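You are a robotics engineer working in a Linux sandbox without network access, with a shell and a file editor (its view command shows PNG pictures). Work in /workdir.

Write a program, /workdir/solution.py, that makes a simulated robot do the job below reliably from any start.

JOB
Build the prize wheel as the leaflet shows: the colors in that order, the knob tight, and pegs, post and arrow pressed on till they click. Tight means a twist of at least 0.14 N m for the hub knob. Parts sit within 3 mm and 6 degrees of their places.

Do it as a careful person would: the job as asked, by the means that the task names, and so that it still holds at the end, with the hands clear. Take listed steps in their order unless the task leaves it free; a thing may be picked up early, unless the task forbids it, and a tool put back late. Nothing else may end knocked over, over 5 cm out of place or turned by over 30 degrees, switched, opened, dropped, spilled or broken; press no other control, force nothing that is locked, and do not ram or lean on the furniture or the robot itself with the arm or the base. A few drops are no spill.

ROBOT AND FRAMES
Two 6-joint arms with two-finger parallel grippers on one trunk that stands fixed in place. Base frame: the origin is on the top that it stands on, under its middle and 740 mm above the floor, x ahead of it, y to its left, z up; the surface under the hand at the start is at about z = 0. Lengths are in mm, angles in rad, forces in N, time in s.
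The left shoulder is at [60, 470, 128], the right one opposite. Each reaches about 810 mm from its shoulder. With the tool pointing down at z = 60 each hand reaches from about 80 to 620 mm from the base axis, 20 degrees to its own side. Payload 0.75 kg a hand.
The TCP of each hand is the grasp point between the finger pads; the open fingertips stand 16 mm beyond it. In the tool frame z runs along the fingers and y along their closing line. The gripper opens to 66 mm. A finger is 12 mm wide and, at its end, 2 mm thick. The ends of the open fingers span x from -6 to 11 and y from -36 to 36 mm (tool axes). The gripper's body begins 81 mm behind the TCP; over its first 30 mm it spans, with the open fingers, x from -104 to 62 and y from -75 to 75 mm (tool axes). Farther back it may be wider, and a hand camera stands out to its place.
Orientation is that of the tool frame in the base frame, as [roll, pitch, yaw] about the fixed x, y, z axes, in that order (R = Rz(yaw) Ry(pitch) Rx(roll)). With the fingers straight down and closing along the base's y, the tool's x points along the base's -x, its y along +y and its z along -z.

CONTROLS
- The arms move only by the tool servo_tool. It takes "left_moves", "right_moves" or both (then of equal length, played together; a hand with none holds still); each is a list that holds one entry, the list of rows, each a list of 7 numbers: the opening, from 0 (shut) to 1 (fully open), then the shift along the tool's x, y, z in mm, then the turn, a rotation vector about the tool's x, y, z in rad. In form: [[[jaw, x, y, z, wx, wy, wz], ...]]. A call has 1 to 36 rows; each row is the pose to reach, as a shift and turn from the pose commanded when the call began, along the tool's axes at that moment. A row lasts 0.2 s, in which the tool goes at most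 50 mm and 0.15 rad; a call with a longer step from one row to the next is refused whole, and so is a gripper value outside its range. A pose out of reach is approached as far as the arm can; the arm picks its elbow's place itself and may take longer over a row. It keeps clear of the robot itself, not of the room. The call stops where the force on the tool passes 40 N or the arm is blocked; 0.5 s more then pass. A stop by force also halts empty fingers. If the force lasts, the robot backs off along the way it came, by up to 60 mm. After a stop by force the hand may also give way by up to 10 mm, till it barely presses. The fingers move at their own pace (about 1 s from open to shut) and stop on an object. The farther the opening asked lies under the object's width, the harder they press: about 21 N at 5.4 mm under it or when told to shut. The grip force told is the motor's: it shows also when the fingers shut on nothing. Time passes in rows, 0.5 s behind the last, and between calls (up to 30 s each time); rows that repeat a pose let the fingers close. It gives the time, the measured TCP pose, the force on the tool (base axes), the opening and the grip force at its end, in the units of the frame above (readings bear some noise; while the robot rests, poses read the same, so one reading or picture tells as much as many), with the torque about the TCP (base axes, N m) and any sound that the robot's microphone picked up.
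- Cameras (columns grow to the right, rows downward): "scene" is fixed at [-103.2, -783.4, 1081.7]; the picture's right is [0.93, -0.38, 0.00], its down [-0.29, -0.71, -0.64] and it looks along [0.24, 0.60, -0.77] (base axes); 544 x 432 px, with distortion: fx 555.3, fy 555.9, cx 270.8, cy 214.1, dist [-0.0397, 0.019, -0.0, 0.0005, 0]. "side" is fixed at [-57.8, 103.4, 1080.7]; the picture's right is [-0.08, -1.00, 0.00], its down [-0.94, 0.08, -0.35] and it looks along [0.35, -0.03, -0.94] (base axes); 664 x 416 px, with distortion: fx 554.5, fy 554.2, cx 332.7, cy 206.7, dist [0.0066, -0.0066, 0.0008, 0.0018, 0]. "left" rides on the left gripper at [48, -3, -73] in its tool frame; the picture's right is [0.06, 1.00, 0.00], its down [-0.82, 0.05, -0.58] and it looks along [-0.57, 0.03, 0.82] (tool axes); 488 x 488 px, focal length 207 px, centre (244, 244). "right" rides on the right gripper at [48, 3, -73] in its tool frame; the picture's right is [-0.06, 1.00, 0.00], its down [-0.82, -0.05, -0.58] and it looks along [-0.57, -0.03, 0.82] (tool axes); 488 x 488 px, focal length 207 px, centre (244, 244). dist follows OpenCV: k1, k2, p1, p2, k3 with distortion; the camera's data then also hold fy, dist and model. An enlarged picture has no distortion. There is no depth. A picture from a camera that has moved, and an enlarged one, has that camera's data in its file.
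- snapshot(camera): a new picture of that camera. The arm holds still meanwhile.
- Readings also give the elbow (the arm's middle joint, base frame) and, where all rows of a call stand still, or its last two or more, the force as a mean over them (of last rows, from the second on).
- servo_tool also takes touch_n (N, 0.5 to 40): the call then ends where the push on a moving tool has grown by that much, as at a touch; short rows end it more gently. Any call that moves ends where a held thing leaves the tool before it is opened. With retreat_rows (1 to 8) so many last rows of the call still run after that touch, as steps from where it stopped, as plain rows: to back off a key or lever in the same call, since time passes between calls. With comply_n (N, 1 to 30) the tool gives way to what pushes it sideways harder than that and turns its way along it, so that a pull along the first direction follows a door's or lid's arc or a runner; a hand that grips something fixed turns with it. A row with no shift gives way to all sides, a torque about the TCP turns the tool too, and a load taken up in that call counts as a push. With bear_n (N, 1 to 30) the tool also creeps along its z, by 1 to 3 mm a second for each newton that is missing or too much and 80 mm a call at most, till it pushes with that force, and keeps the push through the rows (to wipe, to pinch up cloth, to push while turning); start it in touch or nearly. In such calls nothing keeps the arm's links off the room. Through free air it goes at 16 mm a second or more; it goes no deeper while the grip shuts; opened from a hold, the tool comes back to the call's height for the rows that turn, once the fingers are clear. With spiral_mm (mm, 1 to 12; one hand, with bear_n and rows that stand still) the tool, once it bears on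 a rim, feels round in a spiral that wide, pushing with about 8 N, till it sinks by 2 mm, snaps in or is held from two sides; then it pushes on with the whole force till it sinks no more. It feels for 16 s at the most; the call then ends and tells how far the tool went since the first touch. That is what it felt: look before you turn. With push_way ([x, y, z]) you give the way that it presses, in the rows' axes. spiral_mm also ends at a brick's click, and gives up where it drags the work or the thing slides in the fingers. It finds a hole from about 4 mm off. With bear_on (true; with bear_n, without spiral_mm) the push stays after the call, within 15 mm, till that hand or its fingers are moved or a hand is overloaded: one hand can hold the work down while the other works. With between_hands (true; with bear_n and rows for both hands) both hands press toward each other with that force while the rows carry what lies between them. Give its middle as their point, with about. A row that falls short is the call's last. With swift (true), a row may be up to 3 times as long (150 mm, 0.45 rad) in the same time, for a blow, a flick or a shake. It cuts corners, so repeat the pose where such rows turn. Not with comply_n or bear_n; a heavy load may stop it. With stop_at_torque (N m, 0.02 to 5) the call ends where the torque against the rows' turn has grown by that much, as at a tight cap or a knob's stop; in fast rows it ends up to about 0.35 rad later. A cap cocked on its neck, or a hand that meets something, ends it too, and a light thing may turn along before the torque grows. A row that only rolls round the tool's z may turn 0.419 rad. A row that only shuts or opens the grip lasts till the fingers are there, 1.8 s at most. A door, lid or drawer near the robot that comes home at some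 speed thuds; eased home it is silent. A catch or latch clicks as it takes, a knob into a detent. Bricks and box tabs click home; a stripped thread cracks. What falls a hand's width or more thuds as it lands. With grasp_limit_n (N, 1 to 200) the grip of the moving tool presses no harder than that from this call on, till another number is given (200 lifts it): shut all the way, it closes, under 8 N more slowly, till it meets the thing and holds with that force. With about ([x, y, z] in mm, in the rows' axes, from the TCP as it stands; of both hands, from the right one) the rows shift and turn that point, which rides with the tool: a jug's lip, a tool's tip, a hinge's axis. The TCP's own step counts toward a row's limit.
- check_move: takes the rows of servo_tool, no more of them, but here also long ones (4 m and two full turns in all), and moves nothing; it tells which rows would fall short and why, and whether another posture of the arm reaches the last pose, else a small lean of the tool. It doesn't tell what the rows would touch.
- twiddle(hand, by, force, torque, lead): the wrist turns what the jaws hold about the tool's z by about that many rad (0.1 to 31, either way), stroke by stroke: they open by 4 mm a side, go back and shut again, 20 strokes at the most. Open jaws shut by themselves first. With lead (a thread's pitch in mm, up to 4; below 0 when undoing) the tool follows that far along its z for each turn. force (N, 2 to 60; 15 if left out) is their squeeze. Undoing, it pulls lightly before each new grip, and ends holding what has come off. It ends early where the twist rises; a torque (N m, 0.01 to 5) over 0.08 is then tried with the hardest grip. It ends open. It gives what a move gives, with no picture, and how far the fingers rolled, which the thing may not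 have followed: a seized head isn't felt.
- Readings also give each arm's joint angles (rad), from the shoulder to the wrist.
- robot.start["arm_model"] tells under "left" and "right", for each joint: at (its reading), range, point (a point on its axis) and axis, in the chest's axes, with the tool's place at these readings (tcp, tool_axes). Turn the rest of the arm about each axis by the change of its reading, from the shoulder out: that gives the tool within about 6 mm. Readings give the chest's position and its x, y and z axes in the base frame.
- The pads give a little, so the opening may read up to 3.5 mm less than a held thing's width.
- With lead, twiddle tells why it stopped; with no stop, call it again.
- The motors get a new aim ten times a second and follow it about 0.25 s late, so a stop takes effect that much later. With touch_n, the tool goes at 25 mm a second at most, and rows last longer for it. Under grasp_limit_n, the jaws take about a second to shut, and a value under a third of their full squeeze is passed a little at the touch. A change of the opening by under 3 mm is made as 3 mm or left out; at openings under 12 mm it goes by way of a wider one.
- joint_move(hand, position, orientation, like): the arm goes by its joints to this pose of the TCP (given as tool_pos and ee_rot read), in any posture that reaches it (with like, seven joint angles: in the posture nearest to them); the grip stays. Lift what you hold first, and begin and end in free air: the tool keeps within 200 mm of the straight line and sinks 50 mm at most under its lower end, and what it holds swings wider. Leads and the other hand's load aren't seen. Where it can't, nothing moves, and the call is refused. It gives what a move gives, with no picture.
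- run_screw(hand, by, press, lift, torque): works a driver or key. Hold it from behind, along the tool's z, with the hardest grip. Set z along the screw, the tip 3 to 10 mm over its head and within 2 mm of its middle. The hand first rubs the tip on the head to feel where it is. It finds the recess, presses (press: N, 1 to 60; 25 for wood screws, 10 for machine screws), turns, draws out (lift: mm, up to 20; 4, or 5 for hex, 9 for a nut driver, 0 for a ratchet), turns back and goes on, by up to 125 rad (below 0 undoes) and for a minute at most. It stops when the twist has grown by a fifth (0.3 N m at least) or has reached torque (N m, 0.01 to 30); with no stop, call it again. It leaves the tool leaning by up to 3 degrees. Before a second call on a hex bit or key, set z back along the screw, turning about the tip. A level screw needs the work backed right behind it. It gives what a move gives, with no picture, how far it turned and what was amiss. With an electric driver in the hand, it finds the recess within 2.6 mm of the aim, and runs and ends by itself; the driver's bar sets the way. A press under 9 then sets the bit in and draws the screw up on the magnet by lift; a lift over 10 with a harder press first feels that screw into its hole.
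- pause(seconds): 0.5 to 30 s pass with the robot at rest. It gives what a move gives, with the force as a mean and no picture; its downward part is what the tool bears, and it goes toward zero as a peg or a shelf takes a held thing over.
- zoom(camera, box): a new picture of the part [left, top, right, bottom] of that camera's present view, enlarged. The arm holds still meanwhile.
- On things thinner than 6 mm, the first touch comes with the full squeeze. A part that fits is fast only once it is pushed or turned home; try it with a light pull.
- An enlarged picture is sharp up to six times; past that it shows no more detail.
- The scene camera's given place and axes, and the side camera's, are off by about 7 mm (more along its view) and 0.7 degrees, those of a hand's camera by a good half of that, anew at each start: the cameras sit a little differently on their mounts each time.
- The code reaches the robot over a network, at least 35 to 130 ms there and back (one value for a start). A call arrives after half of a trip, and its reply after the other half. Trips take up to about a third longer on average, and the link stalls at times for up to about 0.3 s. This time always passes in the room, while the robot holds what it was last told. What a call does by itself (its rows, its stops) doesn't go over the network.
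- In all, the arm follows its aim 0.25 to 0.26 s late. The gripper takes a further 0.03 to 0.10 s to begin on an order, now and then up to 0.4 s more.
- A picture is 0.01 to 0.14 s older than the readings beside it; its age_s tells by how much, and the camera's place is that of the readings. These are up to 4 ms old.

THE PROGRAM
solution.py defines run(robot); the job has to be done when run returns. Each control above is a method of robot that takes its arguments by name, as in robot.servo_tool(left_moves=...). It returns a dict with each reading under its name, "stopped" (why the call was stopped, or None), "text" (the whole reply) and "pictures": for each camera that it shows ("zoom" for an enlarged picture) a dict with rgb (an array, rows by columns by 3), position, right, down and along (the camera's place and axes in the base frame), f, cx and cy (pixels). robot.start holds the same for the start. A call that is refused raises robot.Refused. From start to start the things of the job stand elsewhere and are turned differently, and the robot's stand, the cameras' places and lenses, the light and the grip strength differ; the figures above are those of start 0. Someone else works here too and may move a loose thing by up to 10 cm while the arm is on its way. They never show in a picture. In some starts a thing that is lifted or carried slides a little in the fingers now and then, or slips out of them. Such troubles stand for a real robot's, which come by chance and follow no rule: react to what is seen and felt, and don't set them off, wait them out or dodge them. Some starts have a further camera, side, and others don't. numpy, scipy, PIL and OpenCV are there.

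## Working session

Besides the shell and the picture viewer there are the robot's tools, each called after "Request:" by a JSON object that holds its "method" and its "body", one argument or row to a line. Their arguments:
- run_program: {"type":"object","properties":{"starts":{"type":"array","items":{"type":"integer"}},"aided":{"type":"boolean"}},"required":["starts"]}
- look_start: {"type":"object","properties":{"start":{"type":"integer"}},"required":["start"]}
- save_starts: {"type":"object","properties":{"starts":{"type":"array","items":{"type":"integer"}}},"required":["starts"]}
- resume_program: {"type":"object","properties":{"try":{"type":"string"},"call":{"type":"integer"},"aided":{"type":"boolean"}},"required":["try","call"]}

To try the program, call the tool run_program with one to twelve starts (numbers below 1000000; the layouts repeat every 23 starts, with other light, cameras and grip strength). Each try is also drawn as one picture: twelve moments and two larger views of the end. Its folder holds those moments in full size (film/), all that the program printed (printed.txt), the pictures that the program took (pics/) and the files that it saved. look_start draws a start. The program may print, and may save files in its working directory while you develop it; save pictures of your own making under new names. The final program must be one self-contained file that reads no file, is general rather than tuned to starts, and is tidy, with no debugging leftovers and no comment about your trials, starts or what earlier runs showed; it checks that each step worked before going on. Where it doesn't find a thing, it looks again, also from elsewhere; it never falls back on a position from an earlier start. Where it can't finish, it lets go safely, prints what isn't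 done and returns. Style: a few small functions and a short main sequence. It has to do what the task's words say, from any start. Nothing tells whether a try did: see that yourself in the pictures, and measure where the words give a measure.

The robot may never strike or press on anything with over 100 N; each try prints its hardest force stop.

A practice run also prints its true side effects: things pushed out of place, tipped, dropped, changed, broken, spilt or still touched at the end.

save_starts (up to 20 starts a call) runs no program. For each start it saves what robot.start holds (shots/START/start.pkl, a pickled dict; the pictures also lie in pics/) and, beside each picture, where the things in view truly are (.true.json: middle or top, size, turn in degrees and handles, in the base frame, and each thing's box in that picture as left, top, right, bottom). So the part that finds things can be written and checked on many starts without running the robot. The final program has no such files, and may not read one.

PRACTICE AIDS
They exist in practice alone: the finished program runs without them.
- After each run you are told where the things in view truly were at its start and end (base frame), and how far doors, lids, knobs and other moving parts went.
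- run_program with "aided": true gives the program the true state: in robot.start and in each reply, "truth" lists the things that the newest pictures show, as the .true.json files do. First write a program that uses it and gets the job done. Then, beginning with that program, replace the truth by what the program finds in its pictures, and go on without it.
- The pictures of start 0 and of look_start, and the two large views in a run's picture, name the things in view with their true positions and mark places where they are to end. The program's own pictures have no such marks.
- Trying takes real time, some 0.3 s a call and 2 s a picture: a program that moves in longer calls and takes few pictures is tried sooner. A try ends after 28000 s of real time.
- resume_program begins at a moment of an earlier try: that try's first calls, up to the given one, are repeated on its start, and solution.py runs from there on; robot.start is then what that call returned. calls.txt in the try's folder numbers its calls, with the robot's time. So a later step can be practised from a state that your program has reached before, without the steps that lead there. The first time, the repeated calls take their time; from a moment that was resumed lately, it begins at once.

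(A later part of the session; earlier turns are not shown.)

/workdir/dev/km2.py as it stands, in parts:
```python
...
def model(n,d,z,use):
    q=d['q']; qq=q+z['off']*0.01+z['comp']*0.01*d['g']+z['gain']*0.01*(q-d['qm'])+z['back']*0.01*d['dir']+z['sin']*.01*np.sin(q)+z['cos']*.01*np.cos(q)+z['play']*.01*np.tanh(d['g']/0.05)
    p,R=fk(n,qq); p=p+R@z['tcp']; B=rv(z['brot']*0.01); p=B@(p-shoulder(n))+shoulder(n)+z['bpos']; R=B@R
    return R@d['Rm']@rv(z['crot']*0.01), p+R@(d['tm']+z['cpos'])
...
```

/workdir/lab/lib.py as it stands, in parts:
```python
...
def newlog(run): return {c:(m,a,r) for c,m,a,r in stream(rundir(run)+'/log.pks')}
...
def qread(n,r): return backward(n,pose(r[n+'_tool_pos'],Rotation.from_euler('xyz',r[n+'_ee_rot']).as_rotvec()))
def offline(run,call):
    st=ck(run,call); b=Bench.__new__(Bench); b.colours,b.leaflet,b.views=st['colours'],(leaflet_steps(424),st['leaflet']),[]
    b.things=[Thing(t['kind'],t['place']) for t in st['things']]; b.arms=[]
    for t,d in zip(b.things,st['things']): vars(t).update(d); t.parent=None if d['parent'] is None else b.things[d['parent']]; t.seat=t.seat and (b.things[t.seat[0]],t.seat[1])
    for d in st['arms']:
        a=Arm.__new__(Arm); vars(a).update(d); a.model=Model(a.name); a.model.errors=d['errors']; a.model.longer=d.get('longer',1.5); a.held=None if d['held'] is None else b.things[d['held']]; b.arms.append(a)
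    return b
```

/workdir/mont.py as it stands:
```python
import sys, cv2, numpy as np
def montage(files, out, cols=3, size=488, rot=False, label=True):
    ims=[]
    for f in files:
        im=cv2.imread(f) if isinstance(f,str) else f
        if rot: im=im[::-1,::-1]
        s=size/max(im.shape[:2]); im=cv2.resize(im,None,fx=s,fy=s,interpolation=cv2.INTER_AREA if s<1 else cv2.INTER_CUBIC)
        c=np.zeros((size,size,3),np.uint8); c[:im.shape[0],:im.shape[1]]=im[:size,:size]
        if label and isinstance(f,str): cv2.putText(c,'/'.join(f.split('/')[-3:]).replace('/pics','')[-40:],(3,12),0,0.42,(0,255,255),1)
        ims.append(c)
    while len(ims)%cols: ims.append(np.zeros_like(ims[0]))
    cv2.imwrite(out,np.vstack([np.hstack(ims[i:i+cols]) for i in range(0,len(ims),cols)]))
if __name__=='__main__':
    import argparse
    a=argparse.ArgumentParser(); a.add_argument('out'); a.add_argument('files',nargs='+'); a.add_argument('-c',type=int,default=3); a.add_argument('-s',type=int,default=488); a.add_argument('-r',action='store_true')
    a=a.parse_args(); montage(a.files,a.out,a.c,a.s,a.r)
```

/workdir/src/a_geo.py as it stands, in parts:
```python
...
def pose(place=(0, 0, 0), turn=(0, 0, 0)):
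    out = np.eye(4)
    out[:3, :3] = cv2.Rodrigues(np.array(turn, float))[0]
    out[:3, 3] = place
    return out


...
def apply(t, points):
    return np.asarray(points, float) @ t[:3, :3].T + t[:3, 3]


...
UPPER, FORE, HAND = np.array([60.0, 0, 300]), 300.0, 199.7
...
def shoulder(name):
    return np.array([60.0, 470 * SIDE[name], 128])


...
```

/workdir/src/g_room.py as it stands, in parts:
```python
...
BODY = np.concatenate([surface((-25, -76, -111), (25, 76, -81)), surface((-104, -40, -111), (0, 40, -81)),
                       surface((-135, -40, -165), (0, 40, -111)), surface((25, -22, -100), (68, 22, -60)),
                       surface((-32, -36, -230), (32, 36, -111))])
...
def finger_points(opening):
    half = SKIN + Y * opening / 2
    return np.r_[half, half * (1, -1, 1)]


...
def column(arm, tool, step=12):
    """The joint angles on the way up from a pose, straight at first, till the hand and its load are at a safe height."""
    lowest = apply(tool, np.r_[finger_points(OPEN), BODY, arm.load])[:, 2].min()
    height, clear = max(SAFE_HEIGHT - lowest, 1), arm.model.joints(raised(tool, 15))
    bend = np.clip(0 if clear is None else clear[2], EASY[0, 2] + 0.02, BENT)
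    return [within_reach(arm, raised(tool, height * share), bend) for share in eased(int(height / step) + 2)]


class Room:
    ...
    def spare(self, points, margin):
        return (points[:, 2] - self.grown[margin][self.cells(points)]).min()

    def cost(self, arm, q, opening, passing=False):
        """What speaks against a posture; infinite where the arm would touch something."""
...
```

```bash
cd /workdir && cat src/j_hands.py
```

```text
# ---------------------------------------------------------------- looking closely

DISC_HEIGHT = 30.6


def hiders(bench, thing, *without):
    """The solids that may hide a thing from a camera."""
    return [solid for solid in bench.solids(thing, *without)[len(FIXTURES):] if norm(solid[1][:2, 3] - thing.middle[:2]) < 220]


def look_past(arm, centre, size):
    """A picture in which the held thing is masked."""
    view = arm.look(centre, size)
    for prism in arm.held.shape:
        view.cover(view.free, apply(arm.tool @ arm.carried, prism.points), 4)
    return view


def first_good(results, enough=0.8):
    """The first of some fits that is clearly right, or else the best."""
    best = None
    for result in results:
        best = max(best or result, result, key=Fit.merit)
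        if best.share > enough or best.total < 10:
            break
    return best


def around(where, distance):
    return [where] + [pose((*shift, 0)) @ where for shift in ring(distance, 6)]


def examine(bench, view, thing):
    """Corrects the place of a loose thing by a close view; tells whether it is there."""
    slack = (4, 4, *((2.5, 0.1, 0.1) if thing.rest is None else (0.4, 0.003, 0.003)), 0.001 if thing.kind == "bearing" else 0.2)
    result = first_good(settle([view], thing.kind, guess, hiders(bench, thing), slack, 5) for guess in around(thing.levelled, 6))
    dbg('examine', thing, result.count, round(result.share, 2), gap(thing.pose, result.pose))  #D
    there = result.share > (0.8 if thing.kind == "peg" and thing.rest is None else 0.68) and result.count > 20
    if there:
        thing.pose = result.pose
    return there


def verify(bench, thing):
    """Looks at a loose thing from close above; tells whether it is there."""
    views = (bench.view(arm, thing.middle, 215, size=extent(thing.kind)[1] + 40) for arm in bench.nearest(thing.middle))
    view = next(filter(None, views), None)
    there = view is not None and examine(bench, view, thing) and looks_right([view], thing)
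    return there and all(other is thing or norm(thing.middle - other.middle) > 8 for other in bench.things)


def check_hold(arm):
    """Measures how the held thing sits between the fingers; tells whether it was seen there."""
    thing, tips, expected = arm.held, arm.tool @ pose(TIPS), arm.tool @ arm.grasp
    view = arm.look(apply(expected, extent(thing.kind)[0]), extent(thing.kind)[1] + 18)
    slack, worth = ((0.7, 1.5, 0.7, 0.04, 0.03, 0.05), 20) if thing.kind in SNAP_FITS else ((0.7, 1, 0.7, 0.015, 0.015, 0.05), 2)
    prior = belief(expected, slack, tips)

    def attempt(x=0, z=0, turn=0, reach=4.0):
        guess = tips @ pose((x, 0, z), Y * turn) @ inv(tips) @ expected
        return fit_part([view], thing.kind, guess, (2.5, 0.8, 2.5, 0.01, 0.12, 0.04), reach, pivot=tips)

    result = first_good((attempt(reach=reach) for reach in (2.2, 4)), 0.87)
    if result.share < 0.87 or result.tempered(expected, prior, worth) is None:
        slides = itertools.product([(0, 0), *ring(6, 4)], (0, 0.2, -0.2, 0.45, -0.45, 0.8, -0.8))
        result = max([result] + [attempt(*shift, turn) for shift, turn in slides], key=Fit.merit)
    steady = result.tempered(expected, prior, worth)
    carried = arm.model.mount @ inv(view.camera) @ (result.pose if steady is None else steady)
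    dbg('hold', thing, result.count, round(result.share, 2), gap(arm.grasp, carried), arm.width, 'SLID' * (steady is None))  #D
    if result.share < 0.65:
        return False
    arm.carried = carried
    if steady is None:
        slide = pose(-TIPS) @ carried @ inv(arm.grasp) @ pose(TIPS)
        arm.grasp = pose(TIPS + slide[:3, 3] * (1, 0, 1), turn_of(slide) * Y) @ pose(-TIPS) @ arm.grasp
    return True


def locate(bench, views, thing, slack):
    """Corrects the place of the base or the mounted disc; tells whether the views show it there."""
    base = bench.all("base")[0]
    base.pose = base.levelled
    if thing.parent:
        thing.place = flat(*AXLE, yaw_of(thing.place), DISC_HEIGHT)
    riders = [rider for rider in bench.things if rider.parent is thing]
    slacks, solids = (slack, slack, 0.7, 0.005, 0.005, 0.01 * slack), [(rider.shape, rider.place) for rider in riders]
    result = first_good(fit_part(views, thing.kind, guess, slacks, 2 + 1.5 * slack, hiders(bench, thing, *riders), riders=solids)
                        for guess in around(thing.pose, 4 * slack))
    dbg('locate', thing, result.count, round(result.share, 2), gap(thing.pose, result.pose))  #D
    there = result.share > 0.55 and result.count > 20
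    if there:
        base.pose = pose(gap(thing.pose, result.pose)[:3]) @ base.pose
        thing.pose = result.pose
    return there


def is_askew(kind, off, sharp):
    """Whether a part is too far off its seat; one view tells its height and tilt less sharply than several."""
    off, limits = np.r_[off[:2], max(off[2], 0), off[3:]], [2.6, 2.6, 2.5, 0.11, 0.11, np.inf]
    if kind == "wedge":
        off, limits = off - (0.5, 0, 0, 0, 0.025, 0), [2.2, 1.9, 2.4, 0.06, 0.07, 0.04]
    return (abs(off) > np.maximum(limits, 0 if sharp else (0, 0, 4.5, 0.11, 0.11, 0))).any()


def check_seat(bench, views, thing):
    """Counts a part as mounted if the views show it on the seat that it was brought to, and as loose if not."""
    (parent, seat), before = thing.seat, thing.pose
    thing.parent, thing.place = parent, raised(seat, thing.thread)
    result = first_good(fit_part(views, thing.kind, guess, (2, 2, 1.5, 0.05, 0.05, 0.05), 4, hiders(bench, thing))
                        for guess in around(thing.pose, 5) + [raised(thing.pose, 5)])
    off = gap(np.eye(4), inv(thing.pose) @ result.pose)
    there = result.share > (0.4 if thing.kind == "knob" else 0.7) and looks_right(views, thing)
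    dbg('seat', thing, result.count, round(result.share, 2), off, there)  #D
    if there and thing.kind == "knob" and norm(off[:2]) < 3:
        thing.thread = max(thing.thread + off[2] * (abs(off[2]) > 1.5), 0)
    elif not there or is_askew(thing.kind, off, len(views) > 2):
        thing.parent, thing.place, thing.rest = None, result.pose if there else before, None if there else thing.rest
    elif thing.kind == "disc":
        thing.pose = result.pose
    return thing.parent is not None


# ---------------------------------------------------------------- looking for what is not where it was

LEVELS = PLATE_TOP, DISC_HEIGHT + 9, DISC_HEIGHT + 21


def candidates(bench, views, thing, spot):
    """What may be a thing around a spot, lying in any of its ways on the table or on the wheel."""
    riders, wheel = [rider for rider in bench.things if rider.parent is thing], bench.all("base")[0].middle[:2]
    solids = bench.solids(thing, *riders) + [(SHAPES["leaflet"], bench.leaflet[1])]
    places = [(spot, 240, 0)] + [(wheel, 160, level) for level in LEVELS if norm(spot - wheel) < 130 and thing.kind != "base"]
    for (centre, radius, level), way in itertools.product(places, range(len(RESTS[thing.kind]))):
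        for found in search(views, thing.kind, solids, 3, np.clip([centre - radius, centre + radius], *TABLE), 0.7, way, level):
            if thing.kind != "wedge" or same_hue(found.hue, thing.hue):
                yield found


def find_again(bench, thing):
    """Looks for a thing first nearby, then on the wheel and all over the table, and makes sure of it from close by."""
    last, wheel = (np.clip(other.middle[:2], *TABLE) for other in (thing, bench.all("base")[0]))
    looks = [(bench.nearest(np.r_[spot, 0])[0], spot, yaw, 340) for spot in (last, wheel) for yaw in (0, 1.4, -1.4)]
    looks += [(arm, np.array([x, y * SIDE[arm.name]]), 0, 0) for spots in (SURVEY, SECOND_SURVEY) for arm in bench.arms for x, y in spots]
    before, views, tried = (thing.pose, thing.rest), [], []
    for arm, spot, yaw, size in looks:
        views += filter(None, [bench.view(arm, (*spot, 0), 300, yaw, size=size * (thing.kind not in ("base", "disc")))])
        for found in sorted(candidates(bench, views[-3:], thing, spot), key=lambda found: -found.share):
            mark = np.r_[found.middle, 10 * found.pose[2, 2]]
            if sum(norm(mark - other) < 6 for other in tried) < 1 + (found.share > 0.85):
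                tried.append(mark)
                thing.pose, thing.rest = found.pose, found.rest
                dbg('found again?', thing, last, found.middle, found.share)  #D
                if verify(bench, thing):
                    return
                thing.pose, thing.rest = before
    raise Trouble(f"the {thing} is lost")


def match_colours(views, disc, wedges):
    """Counts the disc's turn in whole pockets by the colours of the wedges on it."""
    def miss(place):
        disc.place = place
        return sum(min(hue_gap(hue, wedge.hue) + 40 * (saturation < 0.3), 40) for wedge in wedges for hue, saturation, _ in [tint(views, wedge)])

    disc.place = min([disc.place @ flat(0, 0, k * SIXTH) for k in range(6)], key=miss)


def look_over(bench, parts):
    """Finds the wheel anew with an empty hand, and checks the seats of these parts."""
    base, disc = bench.all("base")[0], bench.all("disc")[0]
    hub = apply(base.pose, (*AXLE, 0))
    arm = bench.nearest(hub)[0]
    views = list(filter(None, [bench.view(arm, hub + Z * 30, 240, *angles, size=300) for angles in ANGLES]))
    seen = disc.parent and locate(bench, views, disc, 3)
    if not locate(bench, views, base, 3) and not seen:
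        return find_again(bench, base)
    if seen:
        locate(bench, views, disc, 1)
        match_colours(views, disc, [wedge for wedge in bench.all("wedge") if wedge.parent])
    for part in parts:
        if part.seat:
            check_seat(bench, views, part)


# ---------------------------------------------------------------- taking and placing

def come_down(arm, tool):
    arm.play(column(arm, tool, 10)[::-1] + [arm.model.joints(tool)])


def go_up(arm):
    arm.play(column(arm, arm.model.tool(arm.goal), 8))


def moved(before, after):
    step = gap(before, after)
    return norm(step[:3]) > 5 or norm(step[3:]) > 0.2


def approach(bench, thing, seats):
    """Brings an open hand close over a thing, following it if it has moved; returns the plan for it."""
    for _ in range(6):
        room = bench.room(thing)
        picks = {(arm, grip): pick for (arm, grip), pick in pick_options(room, bench.arms, thing).items()
                 if arm.is_allowed(pick[1] @ grip.tool, grip.opening())}
        if not picks:
            (drag if verify(bench, thing) else find_again)(bench, thing)
            continue
        arm, grip, target, final = plan(room, bench.arms, thing, picks, seats, room if seats else bench.room_with_wheel())
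        thing.pose = picks[arm, grip][1]
        planned, size, arm.jaw = thing.pose, extent(thing.kind)[1] + 20, OPEN
        bench.travel(arm, planned @ grip.tool)
        there = examine(bench, arm.look(thing.middle, size), thing)
        if there and not moved(planned, thing.pose):
            arm.grip(grip.opening())
            tool = thing.pose @ grip.tool
            top = max(apply(thing.pose, prism.points)[:, 2].max() for prism in thing.shape)
            come_down(arm, raised(tool, top + 10 - apply(tool, TIPS)[2]))
            there = examine(bench, arm.look(thing.middle, size), thing)
            if there and not moved(planned, thing.pose):
                return arm, grip, target, final
        if not there:
            find_again(bench, thing)
            thing.shunned += [(arm, grip)] * (not moved(planned, thing.pose))
    raise Trouble(f"no hand gets at the {thing}")


def take(arm, thing, grip):
    """Picks a thing up from close over it."""
    arm.hover(thing.pose @ grip.tool, TIPS, 0.8)
    arm.sink(thing.pose @ grip.tool, TIPS)
    arm.grip(0)
    dbg('grip', arm.width, arm.reply[arm.name + '_grip_force'])  #D
    if abs(arm.width - grip.width + 1) > 4:
        raise Trouble(f"the fingers missed the {thing}")
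    carried = inv(arm.tool) @ thing.pose
    arm.carried = arm.grasp = pose(-Y * (carried @ grip.tool)[1, 3]) @ carried
    arm.held, arm.hold, arm.clicked, thing.seat = thing, grip, False, None
    go_up(arm)
    if not check_hold(arm):
        raise Trouble(f"the {thing} sits badly in the hand")


def let_go(arm, leeway):
    """Opens the fingers and lifts the hand."""
    if arm.held:
        arm.held.pose, arm.held = arm.tool @ arm.carried, None
    arm.grip(max(arm.jaw, arm.width + 2 + leeway))
    go_up(arm)


def lower_and_let_go(bench, arm, tool):
    """Comes down with the tool turned as in a pose till the held thing stands, and lets it go."""
    tool = raised(tool, -bench.room().spare(apply(tool, np.r_[finger_points(arm.width), arm.load]), 0))
    come_down(arm, raised(tool, 8))
    arm.glide(raised(tool, -1.5), 2.5)
    let_go(arm, 10)


def set_down(bench, arm, where):
    """Sets the held thing on the table, allowing for how it sits in the hand if the arm can."""
    thing, tool = arm.held, where @ arm.hold.tool
    bench.travel(arm, tool)
    if check_hold(arm) and bench.room().cost(arm, arm.model.joints(raised(where @ inv(arm.carried), 6)), arm.width) < np.inf:
        tool = where @ inv(arm.carried)
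    lower_and_let_go(bench, arm, tool)
    thing.pose, thing.rest, thing.seat, thing.in_the_way = where, usual_rest(thing.kind), None, False


def put_aside(bench, arm):
    """Sets the held thing down on a free spot."""
    where = stopover(bench.room(), arm.held, {(arm, arm.hold): 0}, {(arm, arm.hold): 0})[3]
    if where is None:
        raise Trouble(f"there is no room for the {arm.held}")
    set_down(bench, arm, where)


def way_out(room, thing):
    """The shift along which a thing can slide to a roomy spot nearby."""
    spots, spare = room.free_spots(extent(thing.kind)[1] / 2)
    outline = np.concatenate([apply(thing.pose, prism.points) for prism in thing.shape]) * (1, 1, 0) + Z
    ways = np.insert(spots - thing.middle[:2], 2, 0, 1)
    for way in ways[np.argsort(norm(ways) - 2 * np.clip(spare, 0, 25))][:200]:
        if norm(way) > 30 and all(room.spare(outline + way * share, 0) > 0 for share in np.linspace(15 / norm(way), 1, 12)):
            return way
    raise Trouble(f"there is no room for the {thing}")


def drag(bench, thing):
    """Presses the shut fingertips on a thing that they can't take, and draws it into the open."""
    room = bench.room(thing)
    way, top = way_out(room, thing), (*thing.middle[:2], -2 - Room([thing.solid]).spare(thing.middle[None] * (1, 1, 0), 7))
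    holds = itertools.product(bench.arms, upright_grips(top, [(yaw, 0) for yaw in TURNS[::2]]))
    costs = [(grip.cost + sum(hold_cost(room, arm, where, grip, 0, 25) for where in (np.eye(4), pose(way))), arm, grip.tool)
             for arm, grip in holds]
    for cost, arm, tool in sorted(costs, key=cheapest):
        if cost < np.inf and arm.is_allowed(tool, 0):
            dbg('drag', thing, arm.name, cost, way, tool[:3, 2])  #D
            arm.jaw = 0
            bench.travel(arm, tool)
            come_down(arm, raised(tool, 8))
            arm.glide(tool, 2.5)
            arm.glide(pose(way) @ tool, 4, push=6)
            go_up(arm)
            thing.pose = pose(way) @ thing.pose
            return
    raise Trouble(f"no hand can reach the {thing}")


def free_hands(bench):
    """Lifts the hands after a trouble, and puts aside what they still hold."""
    for arm in bench.arms:
        thing = arm.held
        arm.relax()
        if thing and arm.width > min(grip.width for grip in GRIPS[thing.kind]) - 5:
            go_up(arm)
            put_aside(bench, arm)
        else:
            let_go(arm, 4)
            if thing and bench.room(thing).spare(thing.pose[None, :3, 3], 7) > 12:
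                thing.rest = usual_rest(thing.kind)
                thing.pose = thing.levelled
            elif thing:
                thing.rest = None
```

```bash
cd /workdir && cat src/k_steps.py src/l_main.py
```

```text
# ---------------------------------------------------------------- putting a part on its seat

# how far to shift a part sideways, in turn, when it does not go in
MISSES = [(0, 0), (0, 0), *ring(1.2, 4), (0, 0), *ring(2.2, 5)]
# the hardest push on a part that clicks home; beyond it a peg would slide in the fingers
HARDEST = {"peg": 21, "post": 39, "arrow": 39}


def height_over(arm, seat):
    return apply(inv(seat), (arm.tool @ arm.carried)[:3, 3])[2]


def press_home(arm, seat):
    """Pushes the held thing down from a hover, harder step by step till it clicks; False if it does not find its way in."""
    kind = arm.held.kind
    arm.dip(height_over(arm, seat) - ENTRY[kind] + 4)
    for push in range(3, HARDEST[kind] + 1, 3):
        arm.bear(push)
        dbg('  push', push, apply(inv(seat), (arm.tool @ arm.carried)[:3, 3]), arm.reply[arm.name + '_force'])  #D
        if push == 9 and height_over(arm, seat) > ENTRY[kind] - 4.7 and not arm.clicked:
            arm.feel()
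            dbg('  push 99', apply(inv(seat), (arm.tool @ arm.carried)[:3, 3]))  #D
            if height_over(arm, seat) > ENTRY[kind] - 4.7 and not arm.clicked:
                return False
        if arm.clicked or height_over(arm, seat) < -3.5:
            break
    arm.bear(0)
    if not arm.clicked:
        raise Trouble(f"the {arm.held} does not click")
    return True


def slide_home(arm, seat):
    """Lowers the held thing from a hover; tells whether it went down to where it rests."""
    kind = arm.held.kind
    entry, rest = ENTRY[kind], THREAD if kind == "knob" else 0
    for depth in (5, 4, 3):
        arm.dip(depth)
        dbg('  dip', apply(inv(seat), (arm.tool @ arm.carried)[:3, 3]), arm.reply[arm.name + '_force'])  #D
        if height_over(arm, seat) < entry - 2.5:
            break
    else:
        return False
    if entry - rest > 10:
        arm.glide(raised(seat, -2) @ inv(arm.carried), 3)
    if height_over(arm, seat) > rest + 0.5:
        arm.dip(3)
    dbg('  down', apply(inv(seat), (arm.tool @ arm.carried)[:3, 3]), arm.reply[arm.name + '_force'])  #D
    return height_over(arm, seat) < rest + 2.5


def insert(bench, arm, parent, seat):
    """Brings the held thing over its seat and tries, looking anew each time, till it is home."""
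    thing, entry = arm.held, ENTRY[arm.held.kind]

    def tool(height):
        return raised(parent.pose @ seat, height) @ inv(arm.carried)

    def make_sure_of_hold():
        if not check_hold(arm) or bench.room().spare(apply(tool(0), np.r_[finger_points(arm.width), BODY]), 0) < -4:
            raise Trouble(f"the {thing} sits badly in the hand")

    for _ in range(6):
        bench.travel(arm, tool(entry))
        make_sure_of_hold()
        views = [look_past(arm, parent.middle, 330)]
        if not locate(bench, views, parent, 3) and thing.kind != "disc":
            raise Trouble(f"the {parent} is not where it was")
        come_down(arm, tool(entry + 12))
        make_sure_of_hold()
        locate(bench, views + [look_past(arm, apply(parent.pose @ seat, Z * entry), 110)], parent, 1)
        arm.hover(pose((*MISSES[thing.tries % len(MISSES)], 0)) @ tool(entry), arm.carried[:3, 3], 0.45)
        if (press_home if thing.kind in SNAP_FITS else slide_home)(arm, parent.pose @ seat):
            return
        thing.tries += 1
        dbg('RETRY', thing)  #D
    raise Trouble(f"the {thing} does not go in")


def confirm(bench, arm, thing):
    """Checks by a picture that a part that was let go is on its seat."""
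    parent, seat = thing.seat
    views = [arm.look(apply(parent.pose @ seat, extent(thing.kind)[0]), extent(thing.kind)[1] + 60)]
    thing.parent, thing.place = parent, raised(seat, thing.thread)
    locate(bench, views, parent, 1)
    if not check_seat(bench, views, thing):
        raise Trouble(f"the {thing} is not on its seat")


# ---------------------------------------------------------------- screwing the knob on

THREAD, PITCH, STROKE = 7.4, 1.25, 2.8
# the wrist's torque when the knob is tight, with a margin for the joint's friction
TIGHT = 0.31


def knob_hold(arm, knob):
    """The tool's pose deep on the mounted knob, with the wrist turned back; None out of reach."""
    place = apply(knob.parent.pose @ knob.seat[1], Z * (max(knob.thread, 0) + 16))
    q = arm.model.joints(pose(place) @ DOWN)
    return None if strain(arm, q) == np.inf else arm.model.tool(np.r_[q[:5], -STROKE])


def regrip(arm, knob):
    """Opens the fingers, turns the wrist back and shuts them on the knob."""
    arm.follow([arm.command()] * 2)
    arm.grip(46)
    arm.roll(-STROKE)
    arm.hover(raised(knob_hold(arm, knob), -3.5), np.zeros(3), 0.8)
    arm.grip(0)


def stroke(arm, knob):
    """Turns the knob, pushing it down, till the wrist's end or till the fingers slip; tells whether it got tight."""
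    slips = 0
    while arm.goal[5] < STROKE - 0.05 and slips < 3:
        if arm.width < 28:
            raise Trouble("the knob slipped out of the fingers")
        gently = min(0.03 + 0.3 * (arm.goal[5] + STROKE), 0.15)
        step = min(1.4 if knob.thread > 1.2 else gently, STROKE - arm.goal[5])
        arm.roll(arm.goal[5] + step, 0.3, push=7)
        knob.thread -= PITCH * step / (2 * np.pi)
        twist = -forward(arm.name, arm.q)[:3, 2] @ arm.reply[arm.name + "_moment"]
        dbg('  roll', knob.thread, twist, arm.width, arm.tool[:3, 3]) if twist > 0.12 or arm.goal[5] > STROKE - 0.05 else 0  #D
        if twist > TIGHT:
            return True
        slips += twist > 0.17
    return False


def tighten(bench, knob):
    """Runs the knob down its thread, stroke by stroke, till it is tight and a look shows it down on the hub."""
    arms = [arm for arm in bench.arms if knob_hold(arm, knob) is not None]
    if not arms:
        raise Trouble("the knob is out of reach")
    arm = min(arms, key=lambda arm: strain(arm, arm.model.joints(knob_hold(arm, knob))))
    arm.jaw = 46
    bench.travel(arm, knob_hold(arm, knob))
    locate(bench, [arm.look(knob.middle, 330)], knob.parent, 3)
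    come_down(arm, raised(knob_hold(arm, knob), 4))
    for _ in range(14):
        regrip(arm, knob)
        if stroke(arm, knob):
            break
    else:
        raise Trouble("the knob does not get tight")
    arm.relax()
    let_go(arm, 10)
    knob.thread = 0
    confirm(bench, arm, knob)
    knob.tight = knob.thread == 0


# ---------------------------------------------------------------- the job

ORDER = "bearing", "disc", "knob", "wedge", "peg", "post", "arrow"


def pocket(bench, wedge):
    """A wedge's place on the disc: its colour keeps the angle that the leaflet gives it."""
    mounted = next((other for other in bench.all("wedge") if other.parent), None)
    turn = yaw_of(mounted.place) - bench.colours[mounted.colour] if mounted else -SIXTH * round(yaw_of(bench.all("disc")[0].place) / SIXTH)
    angle = bench.colours[wedge.colour] + turn
    return flat(0, 0, angle - wrap(angle - SIXTH / 2, SIXTH)) @ pose((WEDGE_RADIUS, 0, POCKET_FLOOR))


def seats_of(bench, thing):
    """What a part goes on, and the poses there in which it may be let go."""
    base, disc = bench.all("base")[0], bench.all("disc")[0]
    if thing.kind == "wedge":
        return disc, [pocket(bench, thing) @ pose((26.3, 0, 0.3), Y * 0.1) @ pose(-X * 25.5)]
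    if thing.kind == "peg":
        free = [stud for stud in STUDS if all(norm(peg.place[:2, 3] - stud) > 5 for peg in bench.all("peg") if peg.parent)]
        return disc, [flat(*stud, yaw, RIM_TOP) for stud in free for yaw in TURNS[::1 + (len(free) > 2)]]
    if thing.kind == "knob":
        return disc, [flat(0, 0, yaw, 30.8) for yaw in TURNS]
    spot, yaws, height = {"bearing": (AXLE, TURNS, PLATE_TOP), "disc": (AXLE, TURNS[::4], DISC_HEIGHT),
                          "post": (SOCKET, (0, np.pi), PLATE_TOP), "arrow": (SOCKET, (np.pi,), 72.5)}[thing.kind]
    return base, [flat(*spot, yaw, height) for yaw in yaws]


def mount(bench, thing):
    """Puts a part on its seat, or else where a hand can take it better."""
    parent, seats = (None, []) if thing.in_the_way else seats_of(bench, thing)
    arm, grip, target, final = approach(bench, thing, [parent.pose @ seat for seat in seats])
    thing.shunned.append((arm, grip))
    take(arm, thing, grip)
    if not final:
        set_down(bench, arm, target)
        thing.shunned.pop()
        return
    seat = inv(parent.pose) @ target
    thing.seat, thing.thread = (parent, pocket(bench, thing) if thing.kind == "wedge" else seat), THREAD * (thing.kind == "knob")
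    try:
        insert(bench, arm, parent, seat)
    except Trouble:
        if not arm.clicked:
            raise
    if thing.kind in SNAP_FITS:
        arm.held, (thing.parent, thing.place) = None, thing.seat
    let_go(arm, RELEASE[thing.kind] - 1)
    if thing.kind not in SNAP_FITS:
        confirm(bench, arm, thing)


def mark_hemmed_parts(bench):
    """Marks the parts that lie so near the base that the wheel would get in the hand's way."""
    hub = apply(bench.all("base")[0].pose, (*AXLE, 0))
    for thing in bench.things:
        if thing.kind in ORDER[2:] and norm(thing.middle - hub) < 230:
            gone = [other for other in bench.things if other.kind in ORDER[:ORDER.index(thing.kind) + 1]]
            now, later = (min((cost + grip.cost for (_, grip), (cost, _) in pick_options(room, bench.arms, thing).items()), default=np.inf)
                          for room in (bench.room(thing), bench.room_with_wheel(*gone)))
            thing.in_the_way = later > now + 3
            dbg('hemmed', thing, now, later) if later > now + 1 else 0  #D


def next_part(bench):
    """The part whose turn it is; None when all are on."""
    for thing in bench.things:
        if thing.in_the_way:
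            return thing
    for kind in ORDER:
        for yaw in (0.4, -0.4, 1.2, None):
            if len(bench.all(kind)) == PARTS[kind] and (bench.colours or kind != "wedge"):
                break
            if yaw is None:
                raise Trouble(f"a {kind} was not found" if bench.colours else "the leaflet was not found")
            bench.views = survey(bench, SURVEY + SECOND_SURVEY, 240, yaw)
            find_parts(bench, True)
        waiting = [thing for thing in bench.all(kind) if not thing.parent or (kind == "knob" and not thing.tight)]
        if waiting:
            return min(waiting, key=lambda thing: thing.troubles)
    return None


def recover(bench, thing, trouble):
    """Gets ready for another try at a part."""
    print(f"trouble with the {thing}: {trouble}")
    dbg('TROUBLE', trouble)  #D
    checkpoint(bench, 'trouble')  #D
    thing.troubles += 1
    thing.in_the_way &= thing.troubles < 3
    for _ in range(3):
        try:
            free_hands(bench)
            look_over(bench, [thing] * (thing.kind not in SNAP_FITS))
            if not thing.parent and not verify(bench, thing):
                find_again(bench, thing)
            return
        except Trouble as further:
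            print("and then:", further)
            dbg('FURTHER', further)  #D
    raise trouble


def build(bench):
    for _ in range(80):
        thing = next_part(bench)
        if thing is None:
            look_over(bench, bench.all("wedge"))
            thing = next_part(bench)
        if thing is None or thing.troubles > 7:
            return
        try:
            (tighten if thing.parent else mount)(bench, thing)
            if thing.kind == "wedge" and all(wedge.parent for wedge in bench.all("wedge")):
                look_over(bench, bench.all("wedge"))
            checkpoint(bench, str(thing))  #D
        except Trouble as trouble:
            recover(bench, thing, trouble)


def finish(bench):
    """Brings the hands clear and tells what is not done."""
    for arm in bench.arms:
        try:
            if arm.held:
                lower_and_let_go(bench, arm, arm.tool)
            bench.park(arm)
        except Trouble as trouble:
            print(trouble)
    for kind in ORDER:
        count = PARTS[kind] - sum(thing.parent is not None and (kind != "knob" or thing.tight) for thing in bench.all(kind))
        if count:
            print(f"not done: {count} x {kind}")


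def run(robot):
    robot = Tap(robot)  #D
    bench = Bench(robot)
    try:
        get_to_know(bench)
        mark_hemmed_parts(bench)
        checkpoint(bench, 'known')  #D
        build(bench)
    except Trouble as trouble:
        print("giving up:", trouble)
    finish(bench)
```

```bash
cd /workdir && cat lab/lib.py lab/q13.py; cat dev/tap.py dev/go.py resume.sh d.sh; ls runs | tail -12; sed -n 1,75p src/f_find.py
```

```text
"""offline helpers: loads src as one namespace"""
import sys, glob, pickle, os
sys.path.insert(0,'/workdir')
for _f in sorted(glob.glob('/workdir/src/*.py')):
    exec(compile(open(_f).read(),_f,'exec'),globals())
from mont import montage
np.set_printoptions(precision=3, suppress=True, linewidth=200)
def draw(view, items, scale=2, crop=None, col=(0,0,255)):
    im=cv2.resize(np.ascontiguousarray(view.rgb[...,::-1]),None,fx=scale,fy=scale,interpolation=cv2.INTER_CUBIC)
    P=[]
    for shape,where,*o in items:
        p,_=visible_edges(view,shape,where,*o)
        if not len(p): continue
        px=view.pixel(apply(where,p))*scale; P.append(px)
        for u in px: cv2.circle(im,tuple(np.int32((u-0.5)*16)),14,col,-1,cv2.LINE_AA,4)
    if crop and P:
        P=np.concatenate(P); c=(P.min(0)+P.max(0))/2; h=(P.max(0)-P.min(0)).max()/2+crop
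        im=cv2.getRectSubPix(im,(int(2*h),int(2*h)),tuple(c))
    return im
def runlog(run):
    return pickle.load(open(glob.glob('/workdir/runs/%s*/log.pkl'%run)[0],'rb'))
def views_of(log):
    out=[]; last=log[0][2]
    for k,(m,a,r) in enumerate(log):
        if m in('snapshot','zoom'):
            n=a['camera']; v=View(r['pictures']['zoom' if m=='zoom' else n],n,last[n+'_gripper_width']); v.call=k; v.zoom=m=='zoom'; v.truth=r.get('truth')
            out.append(v)
        elif 'left_tool_pos' in r: last=r
    return out
def bgr(v): return np.ascontiguousarray(v.rgb[...,::-1])
def dbg(*a): print('   ',*a)
def stream(path):
    with open(path,'rb') as f:
        while True:
            try: yield pickle.load(f)
            except EOFError: return
def rundir(run): return sorted(glob.glob('/workdir/runs/%s*'%run))[0]
def newlog(run): return {c:(m,a,r) for c,m,a,r in stream(rundir(run)+'/log.pks')}
def pic(r): return r['pictures'].get('zoom') or list(r['pictures'].values())[0]
def fitviews(run,calls=None,kind=None):
    log=newlog(run)
    for d in stream(rundir(run)+'/fits.pks'):
        if (calls is None or d['call'] in calls) and kind in (None,d['kind']) and log[d['call']][0] in('zoom','snapshot'):
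            m,a,r=log[d['call']]; v=View(pic(r),a['camera'],d['width']); v.camera=d['camera']; v.free=np.unpackbits(d['free'])[:v.free.size].reshape(v.free.shape)
            d['others']=[(SHAPES[k],w) for k,w in d['others'] if k]; yield v,d
def ck(run,call=None):
    fs=sorted(glob.glob(rundir(run)+'/ck_*.pkl'),key=lambda f:int(f.split('_')[-1][:-4]))
    return pickle.load(open(fs[0] if call is None else rundir(run)+'/ck_%d.pkl'%call,'rb'))
def models_of(run):
    M={}
    for a in ck(run)['arms']: M[a['name']]=Model(a['name']); M[a['name']].errors=a['errors']; M[a['name']].longer=a.get('longer',1.5)
    return M
def qread(n,r): return backward(n,pose(r[n+'_tool_pos'],Rotation.from_euler('xyz',r[n+'_ee_rot']).as_rotvec()))
def offline(run,call):
    st=ck(run,call); b=Bench.__new__(Bench); b.colours,b.leaflet,b.views=st['colours'],(leaflet_steps(424),st['leaflet']),[]
    b.things=[Thing(t['kind'],t['place']) for t in st['things']]; b.arms=[]
    for t,d in zip(b.things,st['things']): vars(t).update(d); t.parent=None if d['parent'] is None else b.things[d['parent']]; t.seat=t.seat and (b.things[t.seat[0]],t.seat[1])
    for d in st['arms']:
        a=Arm.__new__(Arm); vars(a).update(d); a.model=Model(a.name); a.model.errors=d['errors']; a.model.longer=d.get('longer',1.5); a.held=None if d['held'] is None else b.things[d['held']]; b.arms.append(a)
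    return b
from lib import *
import traceback
b=offline('042_start32',789)
arm=b.arms[0]; print(arm.q,arm.tool[:3,3],arm.held, arm.held and arm.held.middle)
log=newlog('042_start32')
for c in range(783,830):
    m,a,r=log[c]
    if m in('servo_tool','joint_move'): print(c,m,list(a)[0],r['left_tool_pos'],qread('left',r).round(2),r['left_gripper_width'])


# ======== DEV HARNESS (not part of the final program)
import pickle, time, sys, base64, traceback
np.set_printoptions(precision=2, suppress=True, linewidth=200)
TAP=[None]
def dbg(*a):
    with open('dbg.txt','a') as f: print('%4d'%(TAP[0].calls if TAP[0] else 0),*[round(float(x),2) if isinstance(x,(float,np.floating)) else x for x in a],file=f)
class Tap:
    def __init__(s, robot, calls=0):
        s.robot, s.start, s.Refused, s.calls = robot, robot.start, robot.Refused, calls; TAP[0]=s
        s.f=open('log.pks','wb'); pickle.dump((calls,'start',{},robot.start),s.f)
    def __getattr__(s, k):
        if k.startswith('__'): raise AttributeError(k)
        def f(**a):
            s.calls+=1; r = getattr(s.robot, k)(**a); pickle.dump((s.calls,k,a,r if k in('zoom','snapshot') else {**r,'pictures':{}}),s.f); s.f.flush()
            extra=[l for l in r['text'].split('\n') if not l.startswith(('left','right','chest','clock','taken clock','stops so far','every row'))] if k not in('zoom','snapshot') else []
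            if extra: dbg('TEXT',k,' / '.join(extra)[:300])
            return r
        return f
_fit=fit
def fit(views,shape,guess,slack,reach,others=(),pivot=None):
    r=_fit(views,shape,guess,slack,reach,others,pivot)
    if len(views)==1 and views[0].focal>208 and TAP[0]:
        kind=lambda sh:next((k for k in SHAPES if SHAPES[k] is sh),None); v=views[0]
        if kind(shape) is None: return r
        with open('fits.pks','ab') as f: pickle.dump(dict(call=TAP[0].calls,kind=kind(shape),guess=guess,slack=slack,reach=reach,others=[(kind(s),w) for s,w in others],pivot=pivot,pose=r.pose,camera=v.camera,free=np.packbits(v.free),width=v.width),f)
    return r
def checkpoint(b,tag):
    ix=lambda t: None if t is None else b.things.index(t)
    st=dict(calls=TAP[0].calls,colours=b.colours,leaflet=b.leaflet[1],things=[{**{k:v for k,v in vars(t).items() if k not in('shape','shunned')},'parent':ix(t.parent),'seat':t.seat and (ix(t.seat[0]),t.seat[1])} for t in b.things],
        arms=[{**{k:v for k,v in vars(a).items() if k not in('robot','model','reply','hold')},'hold':a.held and GRIPS[a.held.kind].index(a.hold),'held':ix(a.held),'errors':a.model.errors,'longer':a.model.longer} for a in b.arms])
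    pickle.dump(st,open('ck_%d.pkl'%TAP[0].calls,'wb')); dbg('CHECKPOINT',tag,'cpu %.0f'%time.process_time())
def restore(robot,blob):
    st=pickle.loads(base64.b64decode(blob)); robot=Tap(robot,st['calls']); b=Bench.__new__(Bench)
    b.colours,b.leaflet,b.views=st['colours'],(leaflet_steps(424),st['leaflet']),[]
    b.things=[Thing(t['kind'],t['place']) for t in st['things']]; b.arms=[]
    for t,d in zip(b.things,st['things']): vars(t).update(d); t.parent=None if d['parent'] is None else b.things[d['parent']]; t.seat=t.seat and (b.things[t.seat[0]],t.seat[1])
    for t in b.things:
        if t.parent and not t.seat: t.seat=t.parent,t.place; t.tight=True; t.thread=0
    for d in st['arms']:
        a=Arm.__new__(Arm); vars(a).update(d); a.robot=robot; a.model=Model(a.name); a.model.errors=d['errors']; a.model.longer=d.get('longer',1.5); a.held=None if d['held'] is None else b.things[d['held']]; a.hold=a.held and GRIPS[a.held.kind][d.get('hold') or 0]; a.reply=robot.start; a.clicked=False; a.grasp=d.get('grasp',a.carried); b.arms.append(a)
    return b
def truth(arm,names):
    r=arm.reply; T=r['truth']; T=T['things'] if isinstance(T,dict) else T
    return [(t['name'],t['centre'],t['yaw'],t['tilt']) for t in T if any(n in t['name'] for n in names)]
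def go(bench):
    try: build(bench)
    except Trouble as trouble: print("not finished:", trouble)
    finish(bench)
#!/bin/sh
# usage: resume.sh run_dir call dev_file : builds solution.py that restores the checkpoint (dev_file defines go(bench))
python3 - "$@" <<'PY'
import sys,base64,glob
d=sorted(glob.glob('/workdir/runs/%s*'%sys.argv[1]))[0]
open('/workdir/tmp/res.py','w').write('BLOB=%r\ndef run(robot):\n    go(restore(robot,BLOB))\n'%base64.b64encode(open('%s/ck_%s.pkl'%(d,sys.argv[2]),'rb').read()))
print(d.split('/')[-1])
PY
./build.sh dev/tap.py $3 tmp/res.py
#!/bin/sh
# d.sh RUN from to [grep pattern] : dbg lines
awk -v a=$2 -v b=$3 '$1+0>=a && $1+0<=b' runs/$1*/dbg.txt | grep -v -e refine -e sigma -e '^ \[' | grep -E "${4:-.}" | sed 's/  */ /g; s/\[ /[/g; s/\. / /g; s/ \]/]/g; s/\.\]/]/g' | cut -c1-${W:-150}
041_start25
041_start27
041_start29
041_start34
042_start30
042_start31
042_start32
042_start46
042_start49
042_start51
042_start56
042_start57


# ---------------------------------------------------------------- finding things on the table

HUES = {"red": 357, "orange": 22, "yellow": 47, "green": 138, "blue": 218, "purple": 268}
PINK, BRASS = 343, 40
TABLE = np.array([[-40.0, -600], [680, 600]])
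MAST = [Prism(circle(54), 0, 70), Prism(circle(36), 70, 150), Prism(circle(22), 150, 900)]
ARM_FOOT = [Prism(circle(104), 0, 30), Prism(circle(80), 30, 150), Prism(circle(50), 150, 300)]
WALL = [Prism(box(20, 1500, (790, 0)), 0, 900)]
FIXTURES = [(MAST + WALL, np.eye(4)), *((ARM_FOOT, flat(*shoulder(name)[:2])) for name in SIDE)]
# how a kind lies on the table, the usual way first: its pose, the height of its outline, the period of its turn, a step of that
RESTS = {"base": [(np.eye(4), PLATE_TOP, 2 * np.pi, 0.07)], "disc": [(np.eye(4), RIM_TOP, SIXTH, 0.07)],
         "wedge": [(np.eye(4), 14, 2 * np.pi, 0.15)], "arrow": [(np.eye(4), 9, 2 * np.pi, 0.15)],
         "knob": [(np.eye(4), 20, 1, 1)], "bearing": [(np.eye(4), 12, 1, 1)],
         "peg": [(LYING, 6.5, np.pi, 0.27), (np.eye(4), 20, 1, 1)],
         "post": [(np.eye(4), 54.5, np.pi, 0.27), (pose((0, 31, 6.9), X * np.pi / 2), 13.8, np.pi, 0.15),
                  (pose((-31, 0, 9.65), Y * np.pi / 2), 19.3, np.pi, 0.15)]}


def usual_rest(kind):
    return RESTS[kind][0][0]


class Thing:
    """A part. Once it is mounted on a parent, its place counts in that parent's frame."""

    def __init__(self, kind, where, rest=None):
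        self.kind, self.shape, self.place, self.rest = kind, SHAPES[kind], where, rest
        self.parent = self.colour = self.hue = self.seat = None
        self.tight = self.in_the_way = False
        self.share, self.thread, self.tries, self.troubles, self.shunned = 1.0, 0.0, 0, 0, []

    def __str__(self):
        return f"{self.colour} {self.kind}" if self.colour else self.kind

    @property
    def pose(self):
        return self.parent.pose @ self.place if self.parent else self.place

    @pose.setter
    def pose(self, where):
        self.place = inv(self.parent.pose) @ where if self.parent else where

    @property
    def levelled(self):
        """Its pose, set truly on the table unless it lies on something else."""
        if self.rest is None:
            return self.pose
        where = self.pose @ inv(self.rest)
        return flat(*where[:2, 3], yaw_of(where)) @ self.rest

    @property
    def solid(self):
        return self.shape, self.pose

    @property
    def middle(self):
        return apply(self.pose, extent(self.kind)[0])


def extent(kind):
    """The middle of a kind's shape, and its length from corner to corner."""
    points = np.concatenate([prism.points for prism in SHAPES[kind]])
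    return (points.min(0) + points.max(0)) / 2, norm(points.max(0) - points.min(0))


def hue_gap(hue, other):
    return abs(wrap(hue - other, 360))


def same_hue(hue, other):
    """Whether two hues may be of one thing; a shadow shifts the cool ones more."""
    return hue_gap(hue, other) < (20 if hue_gap(other, 20) < 45 else 36)
```

```bash
cd /workdir && W=200 ./d.sh 042_start32 740 900 | tail -50; cat runs/042_start32/printed.txt | tail -20; ls runs/042_start32/ck_*
```

```text
 742 plan peg right 5 2.4 
 745 examine peg 94 1.0 [-1.47 -0.47 0.08 -0 -0 -0]
 748 examine peg 109 1.0 [-0.14 -0.31 0.54 0 0 0]
 749 hover 0 3.34 [-0.32 0.58 -0.32]
 750 sink [-0.25 -0.42 0.01]
 751 grip 11.9 33.1
 753 hold peg 75 1.0 [0.95 0.54 0.33 -0 -0.01 0.01] 11.9 
 756 hold peg 75 1.0 [0.83 0.51 0.74 -0 -0.02 0.01] 11.9 
 757 locate disc 375 0.88 [-0.33 -0.35 0.31 -0 -0 -0]
 759 hold peg 75 1.0 [0.78 0.52 0.57 -0 -0.02 0.01] 11.9 
 760 locate disc 699 0.83 [0.2 0.06 0.17 -0 -0 0]
 764 hover 3 3.19 [0.02 0.17 -0.01]
 766 push 3 [0.03 0 8.56] [-1.7, -21.1, 4.5]
 767 push 6 [0.14 1.07 8.21] [-1.4, 11.5, 10.6]
 768 push 9 [-0.21 1.06 7.74] [-0.8, -13.9, 9.5]
 769 TEXT servo_tool the right tool went since the first touch: [0.2, -2.8, -5.3]
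 770 push 99 [0.03 -3.56 2.6]
 771 push 12 [-0 -3.33 2.1] [-0.1, -8.1, 14.8]
 772 push 15 [0.02 -3.21 1.92] [-0.6, -2.6, 17.5]
 773 push 18 [0.13 -2.59 1.22] [-0.2, 19.5, 21.7]
 774 TEXT servo_tool heard: snap
 774 push 21 [0.59 -2.84 -3.77] [1.2, 11.3, 20.8]
 777 CHECKPOINT peg cpu 313
 777 plan peg left 10 1.7 
 780 examine peg 97 0.98 [0.52 -0.27 0.06 0 0 0]
 783 examine peg 109 1.0 [-0.12 0.09 0.55 -0 -0 0]
 785 hover 1 2.68 [-0.12 0.3 0.19]
 786 sink [0.78 -0.92 0.79]
 787 grip 11.6 32.4
 788 TEXT servo_tool stopped in row 12 (left hand): the held thing left the tool; the commanded pose is now the measured one
 789 TROUBLE the left arm stopped in row 12 (left hand): the held thing left the tool; the commanded pose is now the measured one
 789 CHECKPOINT trouble cpu 314
 807 locate disc 2399 0.81 [0.34 -0 0.88 -0.01 -0 0.04]
 807 locate base 557 0.87 [-0.23 0.03 -0.36 -0 0 -0]
 807 locate disc 2389 0.81 [0.21 -0.04 0.88 -0.01 -0 0]
 809 examine peg 1 0.01 [17.29 -12.35 0 0 -0 3.14]
 809 FURTHER no free way for the left arm
 827 locate disc 2468 0.83 [-0.07 0.12 0.86 -0 -0.01 0]
 827 locate base 526 0.82 [-0.08 0.12 -0.17 -0 0 0]
 827 locate disc 2489 0.83 [0.11 -0.12 0.86 -0 -0.01 -0]
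 829 examine peg 1 0.01 [14.43 -15.93 -0 -0 0 3.11]
 829 FURTHER no free way for the left arm
 847 locate disc 2450 0.83 [0.04 -0.07 0.79 -0.01 -0 -0]
 847 locate base 564 0.87 [-0.19 -0.03 -0.47 -0 -0 0]
 847 locate disc 2460 0.83 [0.2 0.03 0.79 -0.01 -0 -0]
 849 examine peg 1 0.01 [16.44 -12.34 0 0 -0 -3.07]
 849 FURTHER no free way for the left arm
trouble with the disc: the left arm stopped in row 12 (left hand): the held thing left the tool; the commanded pose is now the measured one
trouble with the peg: the left arm stopped in row 12 (left hand): the held thing left the tool; the commanded pose is now the measured one
and then: no free way for the left arm
and then: no free way for the left arm
and then: no free way for the left arm
giving up: the left arm stopped in row 12 (left hand): the held thing left the tool; the commanded pose is now the measured one
not done: 5 x peg
not done: 1 x post
not done: 1 x arrow
runs/042_start32/ck_229.pkl
runs/042_start32/ck_241.pkl
runs/042_start32/ck_295.pkl
runs/042_start32/ck_321.pkl
runs/042_start32/ck_445.pkl
runs/042_start32/ck_473.pkl
runs/042_start32/ck_515.pkl
runs/042_start32/ck_545.pkl
runs/042_start32/ck_571.pkl
runs/042_start32/ck_626.pkl
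runs/042_start32/ck_654.pkl
runs/042_start32/ck_716.pkl
runs/042_start32/ck_777.pkl
runs/042_start32/ck_789.pkl
runs/042_start32/ck_95.pkl
```

```bash
cd /workdir/lab && cat > r1.py <<'E'
from lib import *
b=offline('042_start32',789)
log=newlog('042_start32')
last=max(c for c in log if 'left_tool_pos' in log[c][2])
arm=b.arms[0]; arm.held=None
for c in sorted(log)[-25:]:
    m,a,r=log[c]
    if 'left_tool_pos' in r and m in('servo_tool','joint_move'): print(c,m,list(a)[0],r['left_tool_pos'],qread('left',r).round(2),r['left_gripper_width'])
arm.q=arm.goal=qread('left',log[last][2]); arm.width=66
room=b.room()
up=column(arm,arm.tool)
print([round(room.cost(arm,q,66,True),1) for q in up], arm.tool[:3,3], up[-1])
for q in up:
    tool=arm.model.tool(q)
    elbow = apply(pose(shoulder(arm.name), Z * q[0]) @ pose(turn=Y * q[1]), UPPER)
    body = np.r_[apply(tool, BODY), np.linspace(apply(tool, -Z * HAND), elbow, 12) - Z * 35]
    print(room.spare(body,7),room.spare(body,0),room.spare(body,18),room.spare(apply(tool,finger_points(66)),0))
E
python3 r1.py
```

```text
826 servo_tool left_moves [259.1, 17.3, 177.2] [-1.31  0.61  0.89  0.39  1.8   2.  ] 65.9
828 servo_tool left_moves [106.1, 0.1, 147.3] [-1.47  0.41  1.26 -0.01  1.48  0.01] 65.9
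830 joint_move hand [106.0, 0.2, 147.2] [-1.47  0.41  1.26 -0.01  1.47  0.01] 65.9
831 servo_tool left_moves [106.0, 0.2, 147.3] [-1.47  0.41  1.26 -0.01  1.47  0.01] 65.9
832 servo_tool left_moves [106.3, -0.1, 150.3] [-1.47  0.41  1.25 -0.01  1.49  0.01] 65.9
833 joint_move hand [106.3, -0.2, 150.6] [-1.47  0.41  1.25 -0.01  1.49  0.01] 65.9
834 servo_tool right_moves [106.2, -0.3, 151.1] [-1.47  0.41  1.25 -0.01  1.49  0.01] 65.9
835 servo_tool right_moves [106.3, -0.3, 151.3] [-1.47  0.41  1.25 -0.01  1.49  0.01] 65.9
836 servo_tool left_moves [387.1, 77.2, 185.8] [-0.75  0.64  0.79 -0.35  1.79  0.19] 65.9
838 servo_tool left_moves [343.5, 65.1, 196.0] [-0.96  0.51  0.95 -0.01  1.7  -1.17] 65.9
840 servo_tool left_moves [389.1, 106.9, 180.4] [-0.68  0.59  0.92 -0.4   1.78 -1.99] 65.9
842 servo_tool left_moves [258.9, 47.9, 181.0] [-1.34  0.29  1.42  0.52  1.37 -0.81] 65.9
844 servo_tool left_moves [321.0, 44.8, 197.1] [-1.02  0.53  0.91 -0.01  1.71  1.17] 65.9
846 servo_tool left_moves [259.2, 17.0, 178.6] [-1.31  0.61  0.88  0.39  1.8   2.  ] 65.9
848 servo_tool left_moves [105.8, 0.2, 147.9] [-1.47  0.41  1.26 -0.01  1.48  0.01] 65.9
850 servo_tool left_moves [288.0, 429.8, 242.5] [-0.18 -0.42  1.94  0.    1.63 -0.18] 65.9
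[np.float64(0.0), np.float64(0.0)] [289.667 430.178 241.342] [-0.179 -0.418  1.933  0.005  1.631 -0.18 ]
92.86806918290779 92.86806918290779 91.50084273345385 225.68893278340897
92.91909048582761 92.91909048582761 91.50696616666568 226.18893278340914
```

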